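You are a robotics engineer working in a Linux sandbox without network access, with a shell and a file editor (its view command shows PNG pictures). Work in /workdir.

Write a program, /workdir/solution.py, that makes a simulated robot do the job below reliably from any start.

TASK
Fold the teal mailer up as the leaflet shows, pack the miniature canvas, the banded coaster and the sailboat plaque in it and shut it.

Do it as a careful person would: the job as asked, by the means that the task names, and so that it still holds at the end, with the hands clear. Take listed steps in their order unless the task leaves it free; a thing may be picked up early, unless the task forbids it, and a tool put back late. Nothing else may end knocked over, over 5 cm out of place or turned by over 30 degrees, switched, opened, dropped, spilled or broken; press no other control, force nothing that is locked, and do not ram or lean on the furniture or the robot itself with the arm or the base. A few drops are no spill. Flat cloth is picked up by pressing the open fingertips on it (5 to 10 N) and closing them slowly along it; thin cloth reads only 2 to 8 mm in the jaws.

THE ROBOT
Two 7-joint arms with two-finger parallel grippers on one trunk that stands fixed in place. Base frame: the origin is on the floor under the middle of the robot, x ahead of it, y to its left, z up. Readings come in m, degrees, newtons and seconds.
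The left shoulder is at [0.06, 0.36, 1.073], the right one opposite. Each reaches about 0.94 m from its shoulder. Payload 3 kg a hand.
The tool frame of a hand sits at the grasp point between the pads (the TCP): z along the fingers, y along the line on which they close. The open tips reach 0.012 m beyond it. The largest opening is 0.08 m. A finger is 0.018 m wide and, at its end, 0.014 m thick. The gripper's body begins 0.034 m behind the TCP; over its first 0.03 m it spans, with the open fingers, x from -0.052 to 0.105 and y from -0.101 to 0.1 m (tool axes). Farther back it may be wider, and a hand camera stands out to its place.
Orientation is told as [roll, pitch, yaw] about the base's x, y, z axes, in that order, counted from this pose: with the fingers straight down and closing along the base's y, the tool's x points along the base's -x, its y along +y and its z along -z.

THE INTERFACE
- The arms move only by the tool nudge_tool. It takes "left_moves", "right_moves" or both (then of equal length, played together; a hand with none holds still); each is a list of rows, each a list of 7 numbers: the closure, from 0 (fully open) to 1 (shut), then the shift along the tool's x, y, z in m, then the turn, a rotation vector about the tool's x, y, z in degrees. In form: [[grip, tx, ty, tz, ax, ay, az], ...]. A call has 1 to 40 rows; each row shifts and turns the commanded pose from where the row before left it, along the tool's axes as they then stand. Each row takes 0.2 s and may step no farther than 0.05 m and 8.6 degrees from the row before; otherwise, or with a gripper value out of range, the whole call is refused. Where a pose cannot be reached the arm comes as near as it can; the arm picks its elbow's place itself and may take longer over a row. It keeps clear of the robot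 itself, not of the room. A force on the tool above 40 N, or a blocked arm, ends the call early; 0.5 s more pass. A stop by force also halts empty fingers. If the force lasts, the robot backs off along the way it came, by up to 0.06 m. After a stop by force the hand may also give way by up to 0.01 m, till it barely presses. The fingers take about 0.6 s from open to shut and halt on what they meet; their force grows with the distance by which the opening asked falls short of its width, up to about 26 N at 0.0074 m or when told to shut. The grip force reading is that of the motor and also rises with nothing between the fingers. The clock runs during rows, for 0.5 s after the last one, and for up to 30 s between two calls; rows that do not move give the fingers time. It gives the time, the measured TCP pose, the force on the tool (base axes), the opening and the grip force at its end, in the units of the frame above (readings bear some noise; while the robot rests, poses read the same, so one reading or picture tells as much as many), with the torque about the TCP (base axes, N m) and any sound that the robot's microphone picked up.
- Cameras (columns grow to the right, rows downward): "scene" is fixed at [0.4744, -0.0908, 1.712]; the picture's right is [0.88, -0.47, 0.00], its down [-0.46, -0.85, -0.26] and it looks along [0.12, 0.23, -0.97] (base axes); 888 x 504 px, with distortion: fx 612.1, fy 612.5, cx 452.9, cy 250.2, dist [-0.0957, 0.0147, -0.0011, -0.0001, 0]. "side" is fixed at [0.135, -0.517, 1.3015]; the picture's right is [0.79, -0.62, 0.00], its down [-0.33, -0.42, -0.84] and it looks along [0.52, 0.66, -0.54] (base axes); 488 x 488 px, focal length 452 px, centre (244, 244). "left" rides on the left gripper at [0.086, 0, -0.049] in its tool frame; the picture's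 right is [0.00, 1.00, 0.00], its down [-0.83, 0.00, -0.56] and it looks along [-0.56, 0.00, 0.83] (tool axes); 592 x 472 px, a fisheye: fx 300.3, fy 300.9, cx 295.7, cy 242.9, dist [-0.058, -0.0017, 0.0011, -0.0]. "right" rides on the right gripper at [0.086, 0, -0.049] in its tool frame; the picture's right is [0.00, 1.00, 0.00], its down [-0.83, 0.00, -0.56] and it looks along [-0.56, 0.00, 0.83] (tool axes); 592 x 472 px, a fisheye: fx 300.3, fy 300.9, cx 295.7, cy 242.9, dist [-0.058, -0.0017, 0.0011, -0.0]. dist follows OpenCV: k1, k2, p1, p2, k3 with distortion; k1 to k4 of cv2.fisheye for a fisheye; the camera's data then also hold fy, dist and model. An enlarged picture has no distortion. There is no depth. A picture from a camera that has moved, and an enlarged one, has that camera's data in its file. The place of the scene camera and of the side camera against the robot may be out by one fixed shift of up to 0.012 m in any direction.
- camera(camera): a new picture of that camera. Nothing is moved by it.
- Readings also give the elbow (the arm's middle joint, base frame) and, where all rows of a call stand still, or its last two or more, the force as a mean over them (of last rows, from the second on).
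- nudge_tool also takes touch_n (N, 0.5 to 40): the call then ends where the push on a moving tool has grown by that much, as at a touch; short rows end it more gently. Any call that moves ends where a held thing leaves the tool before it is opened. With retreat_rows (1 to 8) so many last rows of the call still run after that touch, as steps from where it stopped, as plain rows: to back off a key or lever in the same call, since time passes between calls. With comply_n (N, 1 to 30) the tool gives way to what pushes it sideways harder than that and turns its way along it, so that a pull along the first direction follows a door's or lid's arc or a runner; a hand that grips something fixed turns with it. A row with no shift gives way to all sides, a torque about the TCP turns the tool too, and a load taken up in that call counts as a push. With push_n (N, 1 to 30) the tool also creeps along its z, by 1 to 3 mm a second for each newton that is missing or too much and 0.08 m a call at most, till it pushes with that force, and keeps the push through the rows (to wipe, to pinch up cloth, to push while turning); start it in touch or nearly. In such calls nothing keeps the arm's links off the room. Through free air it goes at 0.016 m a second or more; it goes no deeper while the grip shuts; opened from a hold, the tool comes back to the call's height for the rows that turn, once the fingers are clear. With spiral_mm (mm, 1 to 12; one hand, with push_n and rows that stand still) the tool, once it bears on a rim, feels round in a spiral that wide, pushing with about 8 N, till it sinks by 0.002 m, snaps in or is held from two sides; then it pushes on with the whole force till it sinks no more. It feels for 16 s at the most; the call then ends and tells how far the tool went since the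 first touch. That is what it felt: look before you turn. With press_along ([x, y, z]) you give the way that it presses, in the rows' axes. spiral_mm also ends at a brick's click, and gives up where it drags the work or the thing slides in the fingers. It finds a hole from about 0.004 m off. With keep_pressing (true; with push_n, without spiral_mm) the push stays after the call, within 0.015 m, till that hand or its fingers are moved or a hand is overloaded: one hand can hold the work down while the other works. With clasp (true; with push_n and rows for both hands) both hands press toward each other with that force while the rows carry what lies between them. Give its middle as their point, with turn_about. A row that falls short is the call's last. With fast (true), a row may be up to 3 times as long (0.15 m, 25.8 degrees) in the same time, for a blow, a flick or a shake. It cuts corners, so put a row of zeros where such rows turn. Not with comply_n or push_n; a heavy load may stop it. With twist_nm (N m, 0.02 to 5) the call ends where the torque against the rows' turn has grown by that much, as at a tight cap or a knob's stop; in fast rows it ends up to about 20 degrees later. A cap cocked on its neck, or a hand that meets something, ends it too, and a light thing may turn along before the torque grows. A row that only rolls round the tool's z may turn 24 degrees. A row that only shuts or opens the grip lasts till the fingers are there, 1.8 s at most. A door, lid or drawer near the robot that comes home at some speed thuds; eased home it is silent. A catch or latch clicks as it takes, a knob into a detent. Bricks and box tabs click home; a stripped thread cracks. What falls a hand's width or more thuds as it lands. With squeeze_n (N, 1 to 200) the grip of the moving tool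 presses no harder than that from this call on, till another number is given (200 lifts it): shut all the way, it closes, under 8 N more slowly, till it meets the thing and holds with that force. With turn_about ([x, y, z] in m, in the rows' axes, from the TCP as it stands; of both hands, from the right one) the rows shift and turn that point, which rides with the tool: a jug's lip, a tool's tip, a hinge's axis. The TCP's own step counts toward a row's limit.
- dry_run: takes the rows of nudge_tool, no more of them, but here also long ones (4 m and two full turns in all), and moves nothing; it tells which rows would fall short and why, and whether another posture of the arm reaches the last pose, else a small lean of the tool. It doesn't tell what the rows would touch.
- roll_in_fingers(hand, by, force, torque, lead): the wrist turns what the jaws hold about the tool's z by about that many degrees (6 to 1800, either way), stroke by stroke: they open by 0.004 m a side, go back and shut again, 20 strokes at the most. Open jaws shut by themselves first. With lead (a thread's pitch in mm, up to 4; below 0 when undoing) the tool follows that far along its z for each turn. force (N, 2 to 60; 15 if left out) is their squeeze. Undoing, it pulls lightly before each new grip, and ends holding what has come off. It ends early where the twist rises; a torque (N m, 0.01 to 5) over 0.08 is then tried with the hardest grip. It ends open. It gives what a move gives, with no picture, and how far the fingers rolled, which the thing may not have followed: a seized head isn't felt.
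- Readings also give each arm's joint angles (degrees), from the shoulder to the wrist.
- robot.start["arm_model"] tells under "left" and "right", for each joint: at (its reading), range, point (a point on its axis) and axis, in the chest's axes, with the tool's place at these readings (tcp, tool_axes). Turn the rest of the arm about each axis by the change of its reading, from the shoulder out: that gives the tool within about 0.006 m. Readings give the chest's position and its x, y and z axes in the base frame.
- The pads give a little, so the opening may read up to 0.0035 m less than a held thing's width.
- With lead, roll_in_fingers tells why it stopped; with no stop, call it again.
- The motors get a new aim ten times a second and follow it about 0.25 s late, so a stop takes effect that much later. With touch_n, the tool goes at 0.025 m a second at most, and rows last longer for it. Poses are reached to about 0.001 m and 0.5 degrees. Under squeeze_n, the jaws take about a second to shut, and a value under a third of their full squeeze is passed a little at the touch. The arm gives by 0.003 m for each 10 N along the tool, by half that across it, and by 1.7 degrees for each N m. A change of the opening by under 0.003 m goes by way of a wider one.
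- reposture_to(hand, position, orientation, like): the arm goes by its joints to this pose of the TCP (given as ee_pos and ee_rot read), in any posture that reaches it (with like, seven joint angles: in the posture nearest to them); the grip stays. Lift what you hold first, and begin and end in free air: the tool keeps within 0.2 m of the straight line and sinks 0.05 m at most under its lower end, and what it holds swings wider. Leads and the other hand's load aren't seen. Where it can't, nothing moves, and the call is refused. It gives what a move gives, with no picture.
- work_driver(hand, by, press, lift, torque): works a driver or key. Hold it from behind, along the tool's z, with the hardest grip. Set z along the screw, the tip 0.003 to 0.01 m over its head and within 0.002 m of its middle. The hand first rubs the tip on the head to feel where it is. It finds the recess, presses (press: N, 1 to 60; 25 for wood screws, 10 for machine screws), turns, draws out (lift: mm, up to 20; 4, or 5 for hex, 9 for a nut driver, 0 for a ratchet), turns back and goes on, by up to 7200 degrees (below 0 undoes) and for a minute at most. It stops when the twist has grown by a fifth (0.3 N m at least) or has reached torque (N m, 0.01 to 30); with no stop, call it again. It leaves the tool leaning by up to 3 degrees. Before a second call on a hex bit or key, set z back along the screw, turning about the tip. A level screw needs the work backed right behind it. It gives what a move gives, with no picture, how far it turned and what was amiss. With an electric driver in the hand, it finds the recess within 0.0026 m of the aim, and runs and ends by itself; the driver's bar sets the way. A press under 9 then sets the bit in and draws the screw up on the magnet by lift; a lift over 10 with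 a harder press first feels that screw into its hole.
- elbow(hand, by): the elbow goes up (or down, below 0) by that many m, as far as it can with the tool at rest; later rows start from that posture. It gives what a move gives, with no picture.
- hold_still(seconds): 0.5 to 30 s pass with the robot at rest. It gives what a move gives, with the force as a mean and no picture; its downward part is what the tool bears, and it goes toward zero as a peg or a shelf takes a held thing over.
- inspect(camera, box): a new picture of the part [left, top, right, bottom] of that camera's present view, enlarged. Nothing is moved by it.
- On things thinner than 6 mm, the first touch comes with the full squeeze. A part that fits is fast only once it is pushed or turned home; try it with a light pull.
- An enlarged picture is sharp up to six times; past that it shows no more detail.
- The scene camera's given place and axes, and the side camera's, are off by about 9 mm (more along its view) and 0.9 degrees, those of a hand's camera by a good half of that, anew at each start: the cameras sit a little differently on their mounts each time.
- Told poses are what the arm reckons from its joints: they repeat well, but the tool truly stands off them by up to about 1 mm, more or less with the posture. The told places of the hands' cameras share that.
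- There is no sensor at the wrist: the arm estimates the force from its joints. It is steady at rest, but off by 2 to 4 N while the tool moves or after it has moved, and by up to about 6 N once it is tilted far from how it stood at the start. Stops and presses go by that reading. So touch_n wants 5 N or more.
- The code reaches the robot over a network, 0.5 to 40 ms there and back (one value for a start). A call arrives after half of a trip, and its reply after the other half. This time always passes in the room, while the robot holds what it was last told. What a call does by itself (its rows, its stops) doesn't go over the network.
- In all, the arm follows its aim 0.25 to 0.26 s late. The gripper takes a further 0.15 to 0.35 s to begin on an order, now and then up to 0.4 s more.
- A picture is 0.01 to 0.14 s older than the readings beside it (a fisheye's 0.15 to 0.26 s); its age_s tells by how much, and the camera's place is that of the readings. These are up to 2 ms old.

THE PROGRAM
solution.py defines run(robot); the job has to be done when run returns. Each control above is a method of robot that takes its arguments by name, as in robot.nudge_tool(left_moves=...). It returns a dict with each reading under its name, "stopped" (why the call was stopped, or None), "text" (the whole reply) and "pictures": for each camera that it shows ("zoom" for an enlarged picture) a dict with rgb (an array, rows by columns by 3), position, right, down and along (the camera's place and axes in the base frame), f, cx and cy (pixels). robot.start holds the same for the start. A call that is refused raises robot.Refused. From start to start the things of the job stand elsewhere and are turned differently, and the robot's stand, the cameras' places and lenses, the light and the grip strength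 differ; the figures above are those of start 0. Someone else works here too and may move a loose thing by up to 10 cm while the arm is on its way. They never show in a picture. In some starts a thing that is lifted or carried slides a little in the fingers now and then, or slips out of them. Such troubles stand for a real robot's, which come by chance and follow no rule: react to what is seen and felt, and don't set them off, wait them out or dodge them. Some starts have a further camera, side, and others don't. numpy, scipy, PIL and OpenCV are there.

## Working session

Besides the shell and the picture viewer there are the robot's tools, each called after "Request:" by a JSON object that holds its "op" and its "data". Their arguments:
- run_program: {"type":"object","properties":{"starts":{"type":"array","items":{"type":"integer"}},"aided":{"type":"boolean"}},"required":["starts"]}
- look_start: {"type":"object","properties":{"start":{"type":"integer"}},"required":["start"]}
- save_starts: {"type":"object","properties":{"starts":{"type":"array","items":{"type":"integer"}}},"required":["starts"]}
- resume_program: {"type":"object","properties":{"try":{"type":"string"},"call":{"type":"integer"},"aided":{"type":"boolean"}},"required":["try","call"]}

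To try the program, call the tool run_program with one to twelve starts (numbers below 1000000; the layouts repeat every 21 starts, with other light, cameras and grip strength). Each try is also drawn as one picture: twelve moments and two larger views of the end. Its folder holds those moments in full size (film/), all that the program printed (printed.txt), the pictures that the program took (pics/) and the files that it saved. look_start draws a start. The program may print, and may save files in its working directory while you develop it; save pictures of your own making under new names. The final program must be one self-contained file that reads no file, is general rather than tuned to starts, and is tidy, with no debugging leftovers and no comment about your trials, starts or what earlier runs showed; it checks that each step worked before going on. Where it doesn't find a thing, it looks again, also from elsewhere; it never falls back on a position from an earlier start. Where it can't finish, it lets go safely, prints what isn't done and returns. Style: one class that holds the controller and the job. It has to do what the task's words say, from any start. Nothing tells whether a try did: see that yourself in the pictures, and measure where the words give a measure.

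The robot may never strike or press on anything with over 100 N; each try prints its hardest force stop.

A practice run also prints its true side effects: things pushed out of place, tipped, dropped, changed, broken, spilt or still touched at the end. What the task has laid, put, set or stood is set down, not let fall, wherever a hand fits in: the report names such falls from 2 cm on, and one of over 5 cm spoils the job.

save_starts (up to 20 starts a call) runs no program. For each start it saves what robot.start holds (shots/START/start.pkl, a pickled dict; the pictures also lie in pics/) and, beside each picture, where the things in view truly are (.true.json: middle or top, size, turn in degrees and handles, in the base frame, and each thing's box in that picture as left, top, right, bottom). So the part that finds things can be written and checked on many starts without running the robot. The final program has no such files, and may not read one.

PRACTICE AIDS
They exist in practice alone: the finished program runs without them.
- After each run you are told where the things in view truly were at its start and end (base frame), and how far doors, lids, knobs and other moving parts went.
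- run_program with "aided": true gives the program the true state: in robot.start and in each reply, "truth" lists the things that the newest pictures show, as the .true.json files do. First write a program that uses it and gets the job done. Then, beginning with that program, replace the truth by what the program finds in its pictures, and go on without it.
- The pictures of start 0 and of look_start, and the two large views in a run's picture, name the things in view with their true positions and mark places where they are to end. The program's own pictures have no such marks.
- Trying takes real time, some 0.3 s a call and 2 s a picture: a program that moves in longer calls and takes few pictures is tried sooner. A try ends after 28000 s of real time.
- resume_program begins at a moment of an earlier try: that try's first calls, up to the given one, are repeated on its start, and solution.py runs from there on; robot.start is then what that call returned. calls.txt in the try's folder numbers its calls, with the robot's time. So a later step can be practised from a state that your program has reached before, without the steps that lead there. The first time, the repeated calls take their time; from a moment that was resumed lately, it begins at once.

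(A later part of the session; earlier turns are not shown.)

```bash
cd /workdir; ls; echo ------; cat core.py; echo ------; cat steps.py; echo -----; cat solution.py
```

```text
__pycache__
arm.py
core.py
geo.py
lib.py
ortho.py
pics
rect.py
runs
sheet.py
shots
solution.py
start0
steps.py
summ.py
t.py
v
view.py
## PLAN (context 2)
Canonical: lid away from robot (frame yaw +-25), reposition by two-hand drag. Keep leaflet order.
1 front wall: holder on base, friction lift ~35, release, lift again, push to 112.
2 back wall: L pinches front wall and tips blank, R hooks under tuck side edge (lean out 50), L presses base, R to 78; L presses on side chain, R on to 108.
3 ears: holder on opposite side chain; fingertip push (back ears: forward-leaning rake). 4 side chain: holder pinches front wall (y=-+45), rolls blank, other hand hooks end edge.
5 inner wall: open hand tool y across wall, inner finger pushes over, squeeze. 6 push lid back, pack (tool y along y). 7 wings by pinch, tuck, shut.
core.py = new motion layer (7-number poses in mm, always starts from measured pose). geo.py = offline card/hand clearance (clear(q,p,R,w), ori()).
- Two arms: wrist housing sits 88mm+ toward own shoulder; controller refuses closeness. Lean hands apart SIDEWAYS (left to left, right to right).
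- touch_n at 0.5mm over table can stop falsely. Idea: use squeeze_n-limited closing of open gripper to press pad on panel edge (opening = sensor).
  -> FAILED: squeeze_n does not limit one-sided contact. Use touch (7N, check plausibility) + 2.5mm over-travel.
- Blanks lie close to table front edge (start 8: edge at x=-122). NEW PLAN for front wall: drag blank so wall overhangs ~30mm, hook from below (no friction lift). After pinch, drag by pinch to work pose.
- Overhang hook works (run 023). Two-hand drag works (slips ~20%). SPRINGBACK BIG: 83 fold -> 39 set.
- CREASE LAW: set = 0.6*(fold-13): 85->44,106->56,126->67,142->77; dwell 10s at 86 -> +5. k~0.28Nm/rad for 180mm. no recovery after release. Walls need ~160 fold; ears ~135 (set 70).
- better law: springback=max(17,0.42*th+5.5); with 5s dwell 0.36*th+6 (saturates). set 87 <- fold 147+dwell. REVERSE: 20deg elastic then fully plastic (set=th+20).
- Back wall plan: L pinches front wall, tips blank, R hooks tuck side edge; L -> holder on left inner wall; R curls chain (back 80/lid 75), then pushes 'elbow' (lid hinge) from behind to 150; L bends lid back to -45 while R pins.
------
"""dev motion layer. A pose is [x,y,z (mm, base frame), yaw, lean x, lean y (deg), gap (mm)]"""
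import numpy as np, cv2
from scipy.spatial.transform import Rotation as Rot
from lib import SHORT, project
np.set_printoptions(precision=1,suppress=True,linewidth=170)
DOWN=np.diag([-1.,1.,-1.]); TIP=12.4; TABLE=740.
SIDE={'left':1,'right':-1}; HAND={1:'left',-1:'right'}
def A(*a): return np.array(a,float)
def turn(v): return Rot.from_rotvec(v,degrees=True).as_matrix()
def spin(d): return turn([0,0,d])
def axes(p): return turn([-p[5],p[4],0])@spin(p[3])@DOWN
def cs(d): return A(np.cos(np.radians(d)),np.sin(np.radians(d)))
def swing(R):
    up=-R[:,2]; n=np.hypot(*up[:2]); lean=up[:2]/max(n,1e-9)*np.degrees(np.arctan2(n,up[2]))
    F=turn([-lean[1],lean[0],0]).T@R@DOWN
    return np.degrees(np.arctan2(F[1,0],F[0,0])),*lean
class Stop(Exception): pass
def guarded(f):
    def run(robot):
        s=Core(robot)
        try: f(s)
        except Stop: print('STOPPED'); s.cam('side')
    return run
class Core:
    strict=True
    def __init__(s,robot):
        s.r=robot; s.th={}; s.note(robot.start); s.gap={}
        for h in SIDE:
            o=s.now[h+'_opening']*1000; s.gap[h]=80. if o>78 else 0. if o<8 else o
        s.c=A(500,100,TABLE); s.yaw=0.
    def note(s,r):
        if 'left_ee_pos' in r: s.now=r
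        s.fresh=set()
        for t in r.get('truth',[]): s.th[t['name']]=t; s.fresh.add(t['name'])
        return r
    def cam(s,c): return s.note(s.r.camera(camera=c))['pictures'][c]
    def truth_frame(s):
        m=s.th['teal mailer']; s.c=A(m['centre'][0]*1000,m['centre'][1]*1000,TABLE); s.yaw=(m['yaw']+270)%360-180
    def ang(s,k): return s.th['teal mailer '+{v:n for n,v in SHORT.items()}[k]]['now']
    def world(s,p): return s.c+spin(s.yaw)@np.asarray(p,float)
    def local(s,p): return spin(s.yaw).T@(np.asarray(p,float)-s.c)
    def where(s,h):
        p=np.array(s.now[h+'_ee_pos'])*1000
        yaw,lx,ly=swing(Rot.from_euler('xyz',s.now[h+'_ee_rot'],degrees=True).as_matrix()@DOWN)
        guess=np.degrees(np.arctan2(p[1]-360*SIDE[h],p[0]-60))+SIDE[h]*s.now[h+'_joint angles'][6]
        return A(*p,guess+(yaw-guess+180)%360-180,lx,ly,s.gap[h])
    def pose(s,at,yaw,lean=(0,0),gap=0,point=(0,0,TIP)):
        p=A(0,0,0,yaw+s.yaw,*(spin(s.yaw)[:2,:2]@lean),gap); p[:3]=s.world(at)-axes(p)@point; return p
    def tip(s,h,point=(0,0,TIP)):
        p=s.where(h); return s.local(p[:3]+axes(p)@point)
    def move(s,ways,speed=180,tag=None,rate=40,**kw):
        ways={h:[s.where(h)]+(list(w) if np.ndim(w)==2 else [w]) for h,w in ways.items()}
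        rows={h:[] for h in ways}
        for i in range(1,max(map(len,ways.values()))):
            seg={h:(w[min(i-1,len(w)-1)],w[min(i,len(w)-1)]) for h,w in ways.items()}
            n=int(max(max(np.linalg.norm((b-a)[:3])/speed*5,np.linalg.norm((b-a)[3:6])/rate*5) for a,b in seg.values())+0.999) or 1
            for h,(a,b) in seg.items():
                for k in range(n):
                    p,q=a+(b-a)*k/n,a+(b-a)*(k+1)/n; R=axes(p)
                    rows[h].append([float(v) for v in (np.clip(1-b[6]/80,0,1),*(R.T@(q-p)[:3]/1000),*Rot.from_matrix(R.T@axes(q)).as_rotvec(degrees=True))])
        for h,w in ways.items(): s.gap[h]=w[-1][6]
        for i in range(0,len(rows[h]),40):
            r=s.note(s.r.nudge_tool(**{h+'_moves':v[i:i+40] for h,v in rows.items()},**kw))
            if r['stopped']: break
        extra=[l for l in r['text'].split('\n') if not any(l.startswith(k) for k in ('t:','left_','right_','chest','left joints','right joints','stops so far'))]
        extra=[e for e in extra if not (tag is None and ('touch_n' in kw and '40 N' not in e or 'push_n' in kw and not r['stopped']))]
        if tag is not None or extra: s.show(tag,ways,extra)
        if s.strict and ('out of reach' in r['text'] or 'limit at 40' in r['text']): raise Stop()
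        return r
    def show(s,tag,hs=SIDE,extra=()):
        o=f"[{s.now['t']:.0f}] {tag}"
        for h in hs:
            o+=f" |{h[0].upper()} {s.tip(h)} F{spin(s.yaw).T@s.now[h+'_wrist_force']} op{s.now[h+'_opening']*1000:.1f}"
            if isinstance(hs,dict) and np.ndim(hs[h]):
                e=(s.where(h)-hs[h][-1])[:6]
                if np.abs(e).max()>2: o+=f" err{e}"
        o+=' |'
        for k,v in SHORT.items():
            n='teal mailer '+k
            if n in s.fresh and abs(s.th[n]['now'])>1.5: o+=f" {v}={s.th[n]['now']:.0f}"
        if 'teal mailer' in s.fresh:
            m=s.th['teal mailer']; o+=f" M{s.local(np.array(m['centre'])*1000).round().astype(int).tolist()} {(m['yaw']+270-s.yaw)%360-180:.0f}/{m.get('tilt')}"
        print(' '.join(o.split()),*[e[:150] for e in extra])
    def raised(s,p,dz): return p+A(0,0,dz,0,0,0,0)
    def press(s,h,p,force=16):
        s.move({h:s.raised(p,4)},60)
        s.move({h:s.raised(p,-5)},5,touch_n=6)
        s.move({h:[s.where(h)]*6},push_n=force,keep_pressing=True)
    def lift(s,h,dz=60,tag=None):
        p=s.where(h); s.move({h:[s.raised(p,8),s.raised(p,dz)]},tag=tag)
------
from core import *
L,R='left','right'
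def drag(s,spots,c1,yaw1,force=10):
    c0,y0=s.c.copy(),s.yaw
    def pose(h,t,z):
        p=A(0,0,0,0,-10,15*SIDE[h],0); p[:3]=c0+(c1-c0)*t+spin(y0+(yaw1-y0)*t)@A(*spots[h],z)-axes(p)@A(9,14*SIDE[h],TIP); return p
    s.move({h:pose(h,0,50) for h in spots}); s.move({h:pose(h,0,6) for h in spots},80)
    s.move({h:pose(h,0,2.5) for h in spots},6)
    n=int(abs(yaw1-y0)/4)+2
    s.move({h:[pose(h,0,2.5)]*5+[pose(h,t,2.5) for t in np.linspace(0,1,n)[1:]] for h in spots},50,push_n=force,tag='drag')
    s.move({h:[s.raised(s.where(h),d) for d in (8,70)] for h in spots},tag='up')
def front(s):
    hp=s.pose((52,-28,3),90,(0,-20),80,point=(9,0,TIP))
    B=lambda x,z,lean=-30:s.pose((x,35,z),0,(lean,0),0,(-9,0,TIP))
    s.move({R:s.raised(hp,50),L:B(-135,60)})
    s.press(R,hp,16)
    s.move({L:[B(-130,0),B(-120,-18),B(-103,-18)]},80,tag='under')
    s.move({L:[B(-103,0),B(-98,18),B(-85,34),B(-58,42,-20)]},50,tag='90')
    s.move({L:B(-100,42,-10)},tag='off')
    P=lambda a,gap=0,r=40:s.pose((-56.5-r*cs(a)[0],32,1.5+r*cs(a)[1]),-90,(a-90,0),gap)
    s.lift(R,80); s.move({R:s.pose((60,-200,120),90,(0,-20),80),L:B(-100,90,0)})
    s.move({L:[P(75,60,80),P(75,60)]})
    s.move({L:P(75)},tag='pinch'); print(s.now['left_gripper_force'])
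    s.move({L:[P(90),P(100),P(112)]},30,tag='112',rate=20)
    s.move({L:[P(100),P(92)]},30,tag='92',rate=20)
    s.move({L:P(92,60)},tag='open'); s.cam('side')
    s.note(s.r.hold_still(seconds=10)); s.show('10s')
-----
import sys; sys.path.insert(0,'/workdir')
from steps import *
@guarded
def run(s):
    s.cam('scene'); s.truth_frame()
    s.move({L:s.pose((-130,35,60),0)})
    s.lift(R,70); hp=s.pose((0,-178,3),90,(0,-15),80,point=(9,0,TIP)); s.move({R:s.raised(hp,60)}); s.press(R,hp,20)
    B=lambda x,z,lean=-15,k=-9:s.pose((x,-25,z),0,(lean,0),0,(k,0,TIP))
    def C(t,r=46): return B(-56.5-r*cs(t)[0]-1.5*cs(t)[1],1.5+r*cs(t)[1]-1.5*cs(t)[0],-15)
    def D(t,r=46): return B(-56.5-r*cs(t)[0]+1.5*cs(t)[1],1.5+r*cs(t)[1]+1.5*cs(t)[0],8,9)
    def wait(t): s.note(s.r.hold_still(seconds=t)); return s.ang('F')
    s.move({L:[B(-135,60),B(-130,15),B(-105,15)]},80); s.cam('side')
    def fwd(top,dwell):
        way=[C(t) for t in range(30,top+1,10)]
        s.move({L:way},80); a=wait(dwell); f=s.now['left_wrist_force']
        s.move({L:way[::-1]+[C(20,50)]},120)
        print('fwd',top,dwell,'held',a,np.round(f,1),'set',s.ang('F'))
    fwd(110,0.5); fwd(110,5); fwd(110,15); fwd(110,30)
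    s.move({L:[C(20,90),C(70,95),D(110,90),D(110)]})
    for low in (50,35,20,5):
        way=[D(t) for t in range(100,low,-10)]+[D(low)]
        s.move({L:way},80); a=s.ang('F'); s.move({L:way[::-1]},120); print('back',a,'set',s.ang('F'))
    s.move({L:[D(110,90),C(70,95),C(10,90),C(5,70),C(5,52)]}); fwd(110,0.5)
```

```bash
cd /workdir; cat geo.py; echo ------; cat arm.py; echo ------; cat view.py; echo -----; cat t.py
```

```text
"""offline clearance model: card panels (mailer frame, mm) against a hand"""
from lib import *
def _pan():
    P={}
    def add(n,par,hp,ax,poly): P[n]=(par,A(*hp,1.5),A(*ax,0),np.array(poly,float))
    add('base',None,(0,0),(1,0),[(-56.5,-93),(56.6,-93),(56.6,93),(-56.5,93)])
    add('F','base',(-56.5,0),(0,1),[(-114.5,-90),(-56.5,-90),(-56.5,90),(-114.5,90)])
    add('B','base',(56.6,0),(0,-1),[(114.6,-90),(56.6,-90),(56.6,90),(114.6,90)])
    add('lid','B',(114.6,0),(0,-1),[(114.6,-82),(224,-82),(224,82),(114.6,82)])
    add('tuck','lid',(224,0),(0,-1),[(224,-78),(254,-78),(270,-72),(276,-56),(276,56),(270,72),(254,78),(224,78)])
    for S,s in (('L',1),('R',-1)):
        m=lambda p:[(x,y*s) for x,y in p]
        add(S+'o','base',(0,93.3*s),(s,0),m([(-58.5,93.3),(58.5,93.3),(58.5,151.3),(-58.5,151.3)]))
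        add(S+'t',S+'o',(0,151.3*s),(s,0),m([(-56,151.3),(56,151.3),(56,158.1),(-56,158.1)]))
        add(S+'i',S+'t',(0,158.1*s),(s,0),m([(-54,158.1),(54,158.1),(51,217),(-51,217)]))
        for E,e in (('F',-1),('B',1)):
            add('e'+S+E,E,(0,90*s),(s,0),m([(60*e,90),(113*e,90),(111*e,117),(98*e,142.5),(60*e,142.5)]))
        add('w'+S,'lid',(0,82*s),(s,0),m([(117,82),(121,98),(137,115),(165,131),(200,131),(218,82)]))
    return P
PAN=_pan()
def _pts(poly):
    e=np.vstack([np.linspace(a,b,int(np.linalg.norm(b-a)/3)+2) for a,b in zip(poly,np.roll(poly,-1,0))])
    lo,hi=poly.min(0),poly.max(0); g=np.stack(np.meshgrid(np.arange(lo[0],hi[0],6),np.arange(lo[1],hi[1],6)),-1).reshape(-1,2)
    p=np.vstack([e,g[[cv2.pointPolygonTest(poly.astype(np.float32),tuple(map(float,x)),False)>0 for x in g]]]); return np.c_[p,np.full(len(p),1.5)]
PTS={n:_pts(v[3]) for n,v in PAN.items()}
def fk(q):
    T={}
    for n,(par,hp,ax,_) in PAN.items():
        R,t=T[par] if par else (np.eye(3),np.zeros(3)); r=Rv(ax,q.get(n,0))
        T[n]=(R@r,R@(hp-r@hp)+t)
    return T
def card(q): return {n:PTS[n]@R.T+t for n,(R,t) in fk(q).items()}
def boxes(w):
    b={'body':(-20,20,-101,101,-100,-34),'small':(-52,-28,-19,19,-85,-46),'cam':(69,106,-15,15,-73,-34),'stalk':(20,70,-6,6,-92,-58),'bulge':(-31,31,-90,90,-140,-90)}
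    for s,n in ((1,'+'),(-1,'-')):
        b['tip'+n]=(-9,9,*sorted((s*w/2,s*(w/2+14))),-6,12.4)
        b['neck'+n]=(-9.5,9.5,*sorted((s*(w/2+7),s*(w/2+20))),-20,-6)
        b['root'+n]=(-10.5,10.5,*sorted((s*(w/2+4),s*(w/2+26))),-34,-20)
    return {k:np.array(v,float).reshape(3,2) for k,v in b.items()}
def sdf(P,p,R,w):
    L=(P-p)@R; out={}
    for k,b in boxes(w).items():
        d=np.maximum(b[:,0]-L,L-b[:,1]); out[k]=np.linalg.norm(np.maximum(d,0),axis=1)+np.minimum(d.max(1),0)
    d=np.c_[np.hypot(L[:,0],L[:,1])-50,np.maximum(L[:,2]+103,-290-L[:,2])]; out['wrist']=np.linalg.norm(np.maximum(d,0),axis=1)+np.minimum(d.max(1),0)
    return out
def hand_pts(p,R,w):
    o={}
    for k,b in boxes(w).items():
        o[k]=np.stack(np.meshgrid(*[np.linspace(*a,max(2,int((a[1]-a[0])/12))) for a in b]),-1).reshape(-1,3)@R.T+p
    a,z=np.meshgrid(np.linspace(0,6.28,20),np.linspace(-290,-103,12)); o['wrist']=np.c_[50*np.cos(a).ravel(),50*np.sin(a).ravel(),z.ravel()]@R.T+p
    return o
def clear(q,p,R,w,skip=(),n=3,other=None):
    C=card(q) if isinstance(q,dict) else q[0]; res=[]
    names=np.concatenate([[k]*len(v) for k,v in C.items()]); P=np.vstack(list(C.values()))
    for k,d in sdf(P,p,R,w).items():
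        if not any(k.startswith(s) for s in skip): i=d.argmin(); res.append((round(d[i]-1.5,1),k,str(names[i])))
    for k,v in hand_pts(p,R,w).items():
        if not any(k.startswith(s) for s in skip): res.append((round(v[:,2].min(),1),k,'table'))
    if other:
        for k2,v in hand_pts(*other).items():
            for k,d in sdf(v,p,R,w).items(): res.append((round(d.min(),1),k,'other '+k2))
    return [(float(a),b,c) for a,b,c in sorted(res)[:n]]
def ori(yaw,lx=0,ly=0):
    """hand at yaw, its top leaning lx deg toward +x and ly deg toward +y"""
    m=np.hypot(lx,ly); return (Rv([-ly,lx,0],m) if m else np.eye(3))@rot_of([0,0,yaw])
------
"""offline arm model: IK along a path, joint margins, arm-arm distance"""
import pickle
from core import *
import geo
_d=pickle.load(open('/workdir/shots/0/start.pkl','rb')); AM=_d['arm_model']; CH=A(0,0,1073)
def fk(h,q):
    m=AM[h]; R,t=np.eye(3),np.zeros(3); P=[];X=[]
    for i in range(7):
        p=np.array(m['point'][i])*1000+CH; a=np.array(m['axis'][i]); P.append(R@p+t); X.append(R@a)
        r=turn(a*(q[i]-m['at'][i])); R,t=R@r,R@(p-r@p)+t
    return R@(np.array(m['tcp'])*1000+CH)+t,R@np.array(m['tool_axes']).T,np.array(P),np.array(X)
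def ik(h,pose,q):
    q=np.array(q,float); Rt=axes(pose); lo,hi=np.array(AM[h]['range']).T
    for it in range(60):
        p,R,P,X=fk(h,q); e=np.r_[(pose[:3]-p)/300,Rot.from_matrix(Rt@R.T).as_rotvec()]
        J=np.vstack([np.cross(X,p-P).T/300,X.T]); Ji=J.T@np.linalg.inv(J@J.T+1e-4*np.eye(6))
        g=np.radians(-q*A(0,0,.1,0,.03,0,0)) if it<10 else np.zeros(7)
        d=Ji@e+g-Ji@J@g; d*=min(1,0.2/max(1e-9,np.abs(d).max())); q=np.clip(q+np.degrees(d),lo,hi)
        if np.linalg.norm(e)<1e-3 and it>=10: break
    return q,np.linalg.norm(e)*300
def solve(h,pose,q=None):
    if q is None:
        q=np.array(AM[h]['at']); p0=A(*fk(h,q)[0],0,0,0,0)
        for t in np.linspace(0,1,7)[1:-1]: q,_=ik(h,p0+(pose-p0)*t,q)
    return ik(h,pose,q)
def spheres(h,q):
    p,R,P,X=fk(h,q); z=R[:,2]; o=[(p-z*d,50) for d in (130,170,210,250)]+[(P[5]+X[5]*d,62) for d in (-50,0,50)]
    o+=[(P[5]+(P[3]-P[5])*t,68) for t in (.25,.45,.65,.85,1)]
    return o
def gap2(a,b): return min(np.linalg.norm(p-q)-r-t for p,r in spheres('left',a) for q,t in spheres('right',b))
class Sim(Core):
    def __init__(s,c=(470,80),yaw=0): s.c=A(*c,TABLE); s.yaw=yaw; s.q={}; s.p={}
    def loc(s,p): return s.local(p[:3]),spin(-s.yaw)@axes(p),p[6]
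    def check(s,tag,h,p,card=None,other=True,skip=('tip',),n=2):
        s.q[h],e=solve(h,p); s.p[h]=p; o='left' if h=='right' else 'right'; lo,hi=np.array(AM[h]['range']).T
        m=np.minimum(s.q[h]-lo,hi-s.q[h]); txt=f"{tag:10s} {h[0]} "+(f"UNREACH {e:.0f} " if e>1 else '')+f"j{m.argmin()+1}:{m.min():.0f} "
        oth=s.loc(s.p[o]) if other and o in s.p else None
        if oth: txt+=f"arms {gap2(s.q['left'],s.q['right']):.0f} "
        print(txt,*[f"{a:.0f}:{b}/{c}" for a,b,c in geo.clear(card or {},*s.loc(p),skip=skip,other=oth,n=n)])
------
"""view.py RUN item...: f3 = film frame 3, p12 = picture number 12 (p-1 = last); writes v/a.png"""
import sys,glob
from PIL import Image
d=sorted(glob.glob(f'runs/*{sys.argv[1]}*'))[-1] if sys.argv[1]!='-' else sorted(glob.glob('runs/*'))[-1]
F=sorted(glob.glob(d+'/film/*')); P=[p for p in sorted(glob.glob(d+'/pics/*.png')) if '/000_' not in p]
ims=[Image.open((F if a[0]=='f' else P)[int(a[1:])]).convert('RGB') for a in sys.argv[2:]]
ims=[i.resize((i.width*440//i.height,440)) for i in ims]; rows=[[]]
for i in ims:
    if sum(j.width for j in rows[-1])+i.width>1800: rows.append([])
    rows[-1].append(i)
W=Image.new('RGB',(max(sum(j.width for j in r) for r in rows),440*len(rows)))
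for k,r in enumerate(rows):
    x=0
    for i in r: W.paste(i,(x,440*k)); x+=i.width
W.save('v/a.png'); print(d,len(P))
-----
from arm import *
L,R='left','right'
s=Sim((504,180),1)
s.check('failedA',L,s.pose((28,20,3),-180,(15,0),60,point=(9,0,TIP))); print(s.q[L])
s.check('failedB',R,s.pose((-136,-25,4),0)); s.check('failedB',R,s.pose((-103,-25,38),0,(-10.4,0)));s.check('failedB',R,s.pose((-131,-70,53),0,(4,0)))
def curl(tb):
    e=lambda t:min(t,max(17,.42*t+5.5)); tl=min(np.arange(0,130,.5),key=lambda t:abs(e(t)-e(tb)*1.1*118/(118+58*cs(t)[0])))
    return tl,A(56.6,1.5)+58*cs(tb)+118*cs(tb+tl)
for c in ((400,80),(470,80),(580,80)):
  s=Sim(c); print(c)
  s.check('hold',L,s.pose((0,178,3),-90,(0,15),80,point=(9,0,TIP)),{'F':88})
  for tb in (10,30,50,65,80):
    tl,p=curl(tb); n=cs(tb+tl-90)
    s.check(f'{tb} {tl}',R,s.pose((p[0]+9*n[0],-60,p[1]+9*n[1]-(14 if tb<40 else 0)),-75,(0,-55)),{'F':88,'B':tb,'lid':tl},skip=('tip','neck'))
  for tb,tl,lean in ((41,38,45),(90,38,25),(150,4,20),(150,-45,30)):
    p=A(56.6,1.5)+52*cs(tb)+2*cs(tb-90)+(A(10,9) if tb<60 else 0)
    s.check(f'elbow{tb}',R,s.pose((p[0],-20,p[1]),180,(lean,0),0,(-9,0,TIP)),{'F':88,'B':tb,'lid':tl})
```

```bash
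cd /workdir; cat lib.py; ls runs; cat start0/pics/000_scene.json | head -50; python -c "
import json
d=json.load(open('shots/0/pics/000_scene.true.json'))
for t in d if isinstance(d,list) else d.get('things',d): print(t)
"
```

```text
import numpy as np, time, cv2
from scipy.spatial.transform import Rotation as Rot
np.set_printoptions(precision=4,suppress=True,linewidth=160)
R0=np.diag([-1.,1.,-1.])
HANDS=('left','right')
def rot_of(e): return Rot.from_euler('xyz',e,degrees=True).as_matrix()@R0
def eul_of(R): return Rot.from_matrix(R@R0).as_euler('xyz',degrees=True)
def Rv(axis,deg): 
    a=np.array(axis,float); return Rot.from_rotvec(a/np.linalg.norm(a)*np.radians(deg)).as_matrix()
def Rz(d): return Rv([0,0,1],d)
def A(*a): return np.array(a,float)
def project(pic,P):
    P=np.atleast_2d(P)-pic['position']
    x,y,z=P@pic['right'],P@pic['down'],P@pic['along']
    f=pic['f'];fy=pic.get('fy',f);d=pic.get('dist');m=pic.get('model')
    if m=='fisheye':
        r=np.hypot(x,y)+1e-12;t=np.arctan2(r,z);td=t*(1+d[0]*t**2+d[1]*t**4+d[2]*t**6+d[3]*t**8)
        a,b=x/r*td,y/r*td
    else:
        a,b=x/z,y/z
        if d is not None:
            r2=a*a+b*b;k=1+d[0]*r2+d[1]*r2**2+d[4]*r2**3
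            a,b=a*k+2*d[2]*a*b+d[3]*(r2+2*a*a),b*k+d[2]*(r2+2*b*b)+2*d[3]*a*b
    return np.c_[f*a+pic['cx'],fy*b+pic['cy']]
SHORT={'front wall':'F','back wall':'B','left outer wall':'Lo','left wall top':'Lt','left inner wall':'Li','right outer wall':'Ro','right wall top':'Rt','right inner wall':'Ri','left front ear':'eLF','left back ear':'eLB','right front ear':'eRF','right back ear':'eRB','lid':'lid','left lid wing':'wL','right lid wing':'wR','tuck flap':'tuck'}
class Dev:
    def __init__(s,robot):
        s.r=robot; s.last=robot.start; s.cams={}; s.cmd={}; s.grip={}; s.th={}
        s.cams.update(robot.start.get('pictures',{}))
        s.note(robot.start)
        for h in HANDS:
            s.cmd[h]=s.pose(h); s.grip[h]=float(np.clip(1-s.last[h+'_opening']/0.08,0,1))
            if s.grip[h]<0.01: s.grip[h]=0.
            if s.grip[h]>0.99: s.grip[h]=1.
    def note(s,r):
        if 'left_ee_pos' in r: s.last=r
        s.fresh=set()
        for t in r.get('truth',[]): s.th[t['name']]=t; s.fresh.add(t['name'])
        return r
    def pose(s,h): return np.array(s.last[h+'_ee_pos']),rot_of(s.last[h+'_ee_rot'])
    def frame(s):
        m=s.th['teal mailer']; s.c=A(m['centre'][0],m['centre'][1],0.74); s.M=Rz(m['yaw']+90); return s.c,m['yaw']
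    # mailer frame: x toward lid, y to left, z up from table (mm)
    def P(s,x,y,z): return s.c+s.M@A(x,y,z)/1000
    def loc(s,p): return s.M.T@(np.array(p)-s.c)*1000
    def rows(s,h,way,n_each):
        p,R=s.cmd[h]; out=[]; g0=s.grip[h]
        for w,n in zip(way,n_each):
            p1,R1=w[0],w[1]; g=w[2] if len(w)>2 and w[2] is not None else g0
            rv=Rot.from_matrix(R.T@R1).as_rotvec()/n; dp=(p1-p)/n
            for i in range(n):
                out.append([float(g if len(w)<4 else g0+(g-g0)*(i+1)/n),*(R.T@dp),*np.degrees(rv)])
                R=R@Rot.from_rotvec(rv).as_matrix(); p=p+dp
            g0=g
        return out,(p,R),g0
    def go(s,step=0.04,turn=8.,tag='',quiet=False,**kw):
        ways={h:kw.pop(h) for h in HANDS if h in kw}
        ways={h:(w if isinstance(w,list) else [w]) for h,w in ways.items()}
        K=max(len(w) for w in ways.values()); ns=np.ones(K,int)
        for h,w in ways.items():
            w+= [w[-1]]*(K-len(w)); p,R=s.cmd[h]
            for i,x in enumerate(w):
                ns[i]=max(ns[i],np.ceil(np.linalg.norm(x[0]-p)/step-1e-6),np.ceil(np.degrees(Rot.from_matrix(R.T@x[1]).magnitude())/turn-1e-6)); p,R=x[0],x[1]
        rows={}
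        for h,w in ways.items(): rows[h],s.cmd[h],s.grip[h]=s.rows(h,w,ns)
        for i in range(0,int(ns.sum()),40):
            r=s.note(s.r.nudge_tool(**{h+'_moves':[[float(v) for v in x] for x in rows[h][i:i+40]] for h in rows},**kw))
            if r['stopped']: break
        extra=[l for l in r['text'].split('\n') if not any(l.startswith(k) for k in ('t:','left_','right_','chest','left joints','right joints','stops so far'))]
        if not quiet or r['stopped'] or extra: s.show(tag,list(rows),extra)
        if r['stopped'] or 'push_n' in kw or 'comply_n' in kw:
            for h in rows: s.cmd[h]=s.pose(h)
        return r
    def show(s,tag,hs=HANDS,extra=()):
        r=s.last; o=f"[{r['t']:.1f}] {tag}"
        for h in hs:
            p,R=s.pose(h); e=s.M.T@(p-s.cmd[h][0])*1000; ea=np.degrees(Rot.from_matrix(R.T@s.cmd[h][1]).magnitude())
            o+=f" | {h[0].upper()} {np.round(s.loc(p),1).tolist()} err {np.round(e,1).tolist()} {ea:.1f}d F {np.round(s.M.T@r[h+'_wrist_force'],1).tolist()} op {r[h+'_opening']*1000:.1f}"
        print(o,*[e[:110] for e in extra],s.angles()); a=''
        if a: print('      ',a)
    def angles(s):
        o=''
        for k,v in SHORT.items():
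            n='teal mailer '+k
            if n in s.fresh and abs(s.th[n]['now'])>0.5: o+=f"{v}={s.th[n]['now']:.0f} "
        if 'teal mailer' in s.fresh:
            m=s.th['teal mailer']; o+=f"| M {np.round(s.loc(m['centre']),0).tolist()} yaw {m['yaw']} tilt {m.get('tilt')}"
        return o
    def cam(s,c):
        r=s.note(s.r.camera(camera=c)); s.cams[c]=r['pictures'][c]; return s.cams[c]
    def zoom(s,c,p,half):
        pic=s.cams[c]
        if c in HANDS:
            tp,R=s.pose(c); pic=dict(pic,position=tp+R@A(.086,0,-.049),right=R@A(0,1,0),down=R@A(-.8267,0,-.5626),along=R@A(-.5626,0,.8267))
        q=project(pic,p)[0]; d=np.linalg.norm(p-pic['position']); w=half/d*pic['f']
        H,W=pic['rgb'].shape[:2]
        r=s.note(s.r.inspect(camera=c,box=[int(max(0,q[0]-w)),int(max(0,q[1]-w)),int(min(W,q[0]+w)),int(min(H,q[1]+w))])); return r['pictures']['zoom']
def chain(q,L=(58,6.8,57.4)):
    a=np.radians(np.cumsum(q)); return float(np.dot(L,np.cos(a))),float(np.dot(L,np.sin(a)))
def hold(d,h,p,R,f=16):
    d.go(**{h:(p+A(0,0,0.003),R,1)},step=0.01,quiet=1)
    d.go(**{h:(p-A(0,0,0.004),R)},step=0.001,touch_n=6,quiet=1,tag='touch')
    d.go(**{h:[d.cmd[h]]*6},push_n=f,keep_pressing=True,tag='press')
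def at(d,xyz,R,c=(0,0,12.4)):
    """TCP pose that puts tool point c (mm) at mailer point xyz"""
    return d.P(*xyz)-R@A(*c)/1000,R
def drag(d,h,xy,yaw_tool,c1,dyaw,f=10,tilt=15):
    d.frame(); c0,M0=d.c.copy(),d.M.copy()
    Rl=rot_of([0,0,yaw_tool])@Rv([0,1,0],tilt)
    def pose(s,z):
        M=Rz(dyaw*s)@M0; c=c0+(A(*c1,0.74)-c0)*s
        return c+M@A(*xy,z)/1000,M@Rl,0.05
    d.go(**{h:pose(0,40)},quiet=1); d.go(**{h:pose(0,20)},step=0.01,quiet=1)
    d.go(**{h:pose(0,12)},step=0.001,touch_n=5,quiet=1)
    z=d.loc(d.pose(h)[0])[2]
    n=int(max(np.linalg.norm(pose(1,z)[0]-pose(0,z)[0])/0.008,abs(dyaw)/2))+1
    d.go(**{h:[pose(0,z)]*4+[pose(s,z) for s in np.linspace(0,1,n+1)[1:]]},push_n=f,tag='drag')
    p,R=d.cmd[h]; d.go(**{h:[(p+A(0,0,0.004),R),(p+A(0,0,0.04),R),(p+A(0,0,0.04),R)]},tag='up'); d.cmd[h]=d.pose(h)
003_start5
004_start8
005_start8
006_start8
007_start8
008_start8
009_start8
010_start8
011_start8
012_start16
013_start8
014_start16
015_start2
016_start2
017_start8
018_start8
019_start8
020_start8
021_start8
022_start8
023_start8
024_start8
025_start8
{"position": [0.4744, -0.0908, 1.712], "right": [0.881, -0.4731, 0.0], "down": [-0.457, -0.8509, -0.259], "along": [0.1225, 0.2282, -0.9659], "f": 612.1, "cx": 452.9, "cy": 250.2, "fy": 612.5, "dist": [-0.0957, 0.0147, -0.0011, -0.0001, 0], "model": "radial", "age_s": 0.077}{'name': 'teal mailer', 'centre': [0.53, 0.16, 0.741], 'size': [0.186, 0.113, 0.003], 'yaw': -85.0, 'tilt': 0, 'foot_top_z': [0.74, 0.743], 'box': [367, 202, 486, 319]}
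{'name': 'miniature canvas', 'centre': [0.781, -0.11, 0.748], 'size': [0.076, 0.052, 0.017], 'yaw': -43.0, 'tilt': 0, 'foot_top_z': [0.74, 0.757], 'box': [613, 302, 667, 346]}
{'name': 'teal mailer inside', 'top': [0.534, 0.161, 0.743], 'size': [0.142, 0.086], 'yaw': -85.0}
{'name': 'banded coaster', 'centre': [0.53, -0.142, 0.748], 'size': [0.054, 0.054, 0.016], 'yaw': 116.0, 'tilt': 0, 'foot_top_z': [0.74, 0.756], 'box': [497, 401, 533, 437]}
{'name': 'sailboat plaque', 'centre': [0.678, -0.086, 0.749], 'size': [0.064, 0.03, 0.018], 'yaw': -98.0, 'tilt': 0, 'foot_top_z': [0.74, 0.758], 'box': [562, 320, 596, 364]}
{'name': 'teal mailer front wall', 'centre': [0.445, 0.153, 0.741], 'moves': 'turns', 'axis': [-0.08, 1.0, 0.0], 'pivot': [0.474, 0.156, 0.741], 'now': 0.0, 'shut_open': [90.0, 0.0], 'box': [339, 229, 426, 337]}
{'name': 'teal mailer left outer wall', 'centre': [0.52, 0.282, 0.741], 'moves': 'turns', 'axis': [1.0, 0.08, 0.0], 'pivot': [0.522, 0.253, 0.741], 'now': -0.0, 'shut_open': [90.0, 0.0], 'box': [350, 188, 394, 227]}
{'name': 'teal mailer back wall', 'centre': [0.615, 0.168, 0.741], 'moves': 'turns', 'axis': [0.08, -1.0, 0.0], 'pivot': [0.586, 0.165, 0.741], 'now': -0.0, 'shut_open': [90.0, 0.0], 'box': [426, 176, 513, 280]}
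{'name': 'teal mailer left front ear', 'centre': [0.437, 0.268, 0.741], 'handles': [[0.439, 0.287, 0.741]], 'moves': 'turns', 'axis': [1.0, 0.08, 0.0], 'pivot': [0.437, 0.243, 0.741], 'now': -0.0, 'shut_open': [90.0, 0.0], 'box': [335, 206, 367, 246]}
{'name': 'teal mailer left back ear', 'centre': [0.604, 0.282, 0.741], 'handles': [[0.599, 0.301, 0.741]], 'moves': 'turns', 'axis': [1.0, 0.08, 0.0], 'pivot': [0.608, 0.257, 0.741], 'now': 0.0, 'shut_open': [90.0, 0.0], 'box': [416, 162, 452, 193]}
{'name': 'teal mailer left wall top', 'centre': [0.517, 0.315, 0.741], 'moves': 'turns', 'axis': [1.0, 0.08, 0.0], 'pivot': [0.517, 0.311, 0.741], 'now': 0.0, 'shut_open': [90.0, 0.0], 'box': [350, 187, 370, 199]}
{'name': 'teal mailer right outer wall', 'centre': [0.54, 0.038, 0.741], 'moves': 'turns', 'axis': [-1.0, -0.08, 0.0], 'pivot': [0.538, 0.067, 0.741], 'now': -0.0, 'shut_open': [90.0, 0.0], 'box': [426, 282, 505, 350]}
{'name': 'teal mailer left inner wall', 'centre': [0.514, 0.346, 0.741], 'handles': [[0.513, 0.367, 0.741]], 'moves': 'turns', 'axis': [1.0, 0.08, 0.0], 'pivot': [0.517, 0.318, 0.741], 'now': 0.0, 'shut_open': [90.0, 0.0], 'box': [335, 162, 366, 196]}
{'name': 'teal mailer right front ear', 'centre': [0.456, 0.039, 0.741], 'handles': [[0.461, 0.02, 0.741]], 'moves': 'turns', 'axis': [-1.0, -0.08, 0.0], 'pivot': [0.452, 0.063, 0.741], 'now': -0.0, 'shut_open': [90.0, 0.0], 'box': [396, 319, 440, 358]}
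{'name': 'teal mailer right back ear', 'centre': [0.624, 0.053, 0.741], 'handles': [[0.621, 0.033, 0.741]], 'moves': 'turns', 'axis': [-1.0, -0.08, 0.0], 'pivot': [0.624, 0.078, 0.741], 'now': 0.0, 'shut_open': [90.0, 0.0], 'box': [486, 263, 522, 304]}
{'name': 'teal mailer lid', 'centre': [0.699, 0.175, 0.741], 'moves': 'turns', 'axis': [0.08, -1.0, 0.0], 'pivot': [0.644, 0.17, 0.741], 'now': -0.0, 'shut_open': [90.0, 0.0], 'box': [456, 148, 564, 257]}
```

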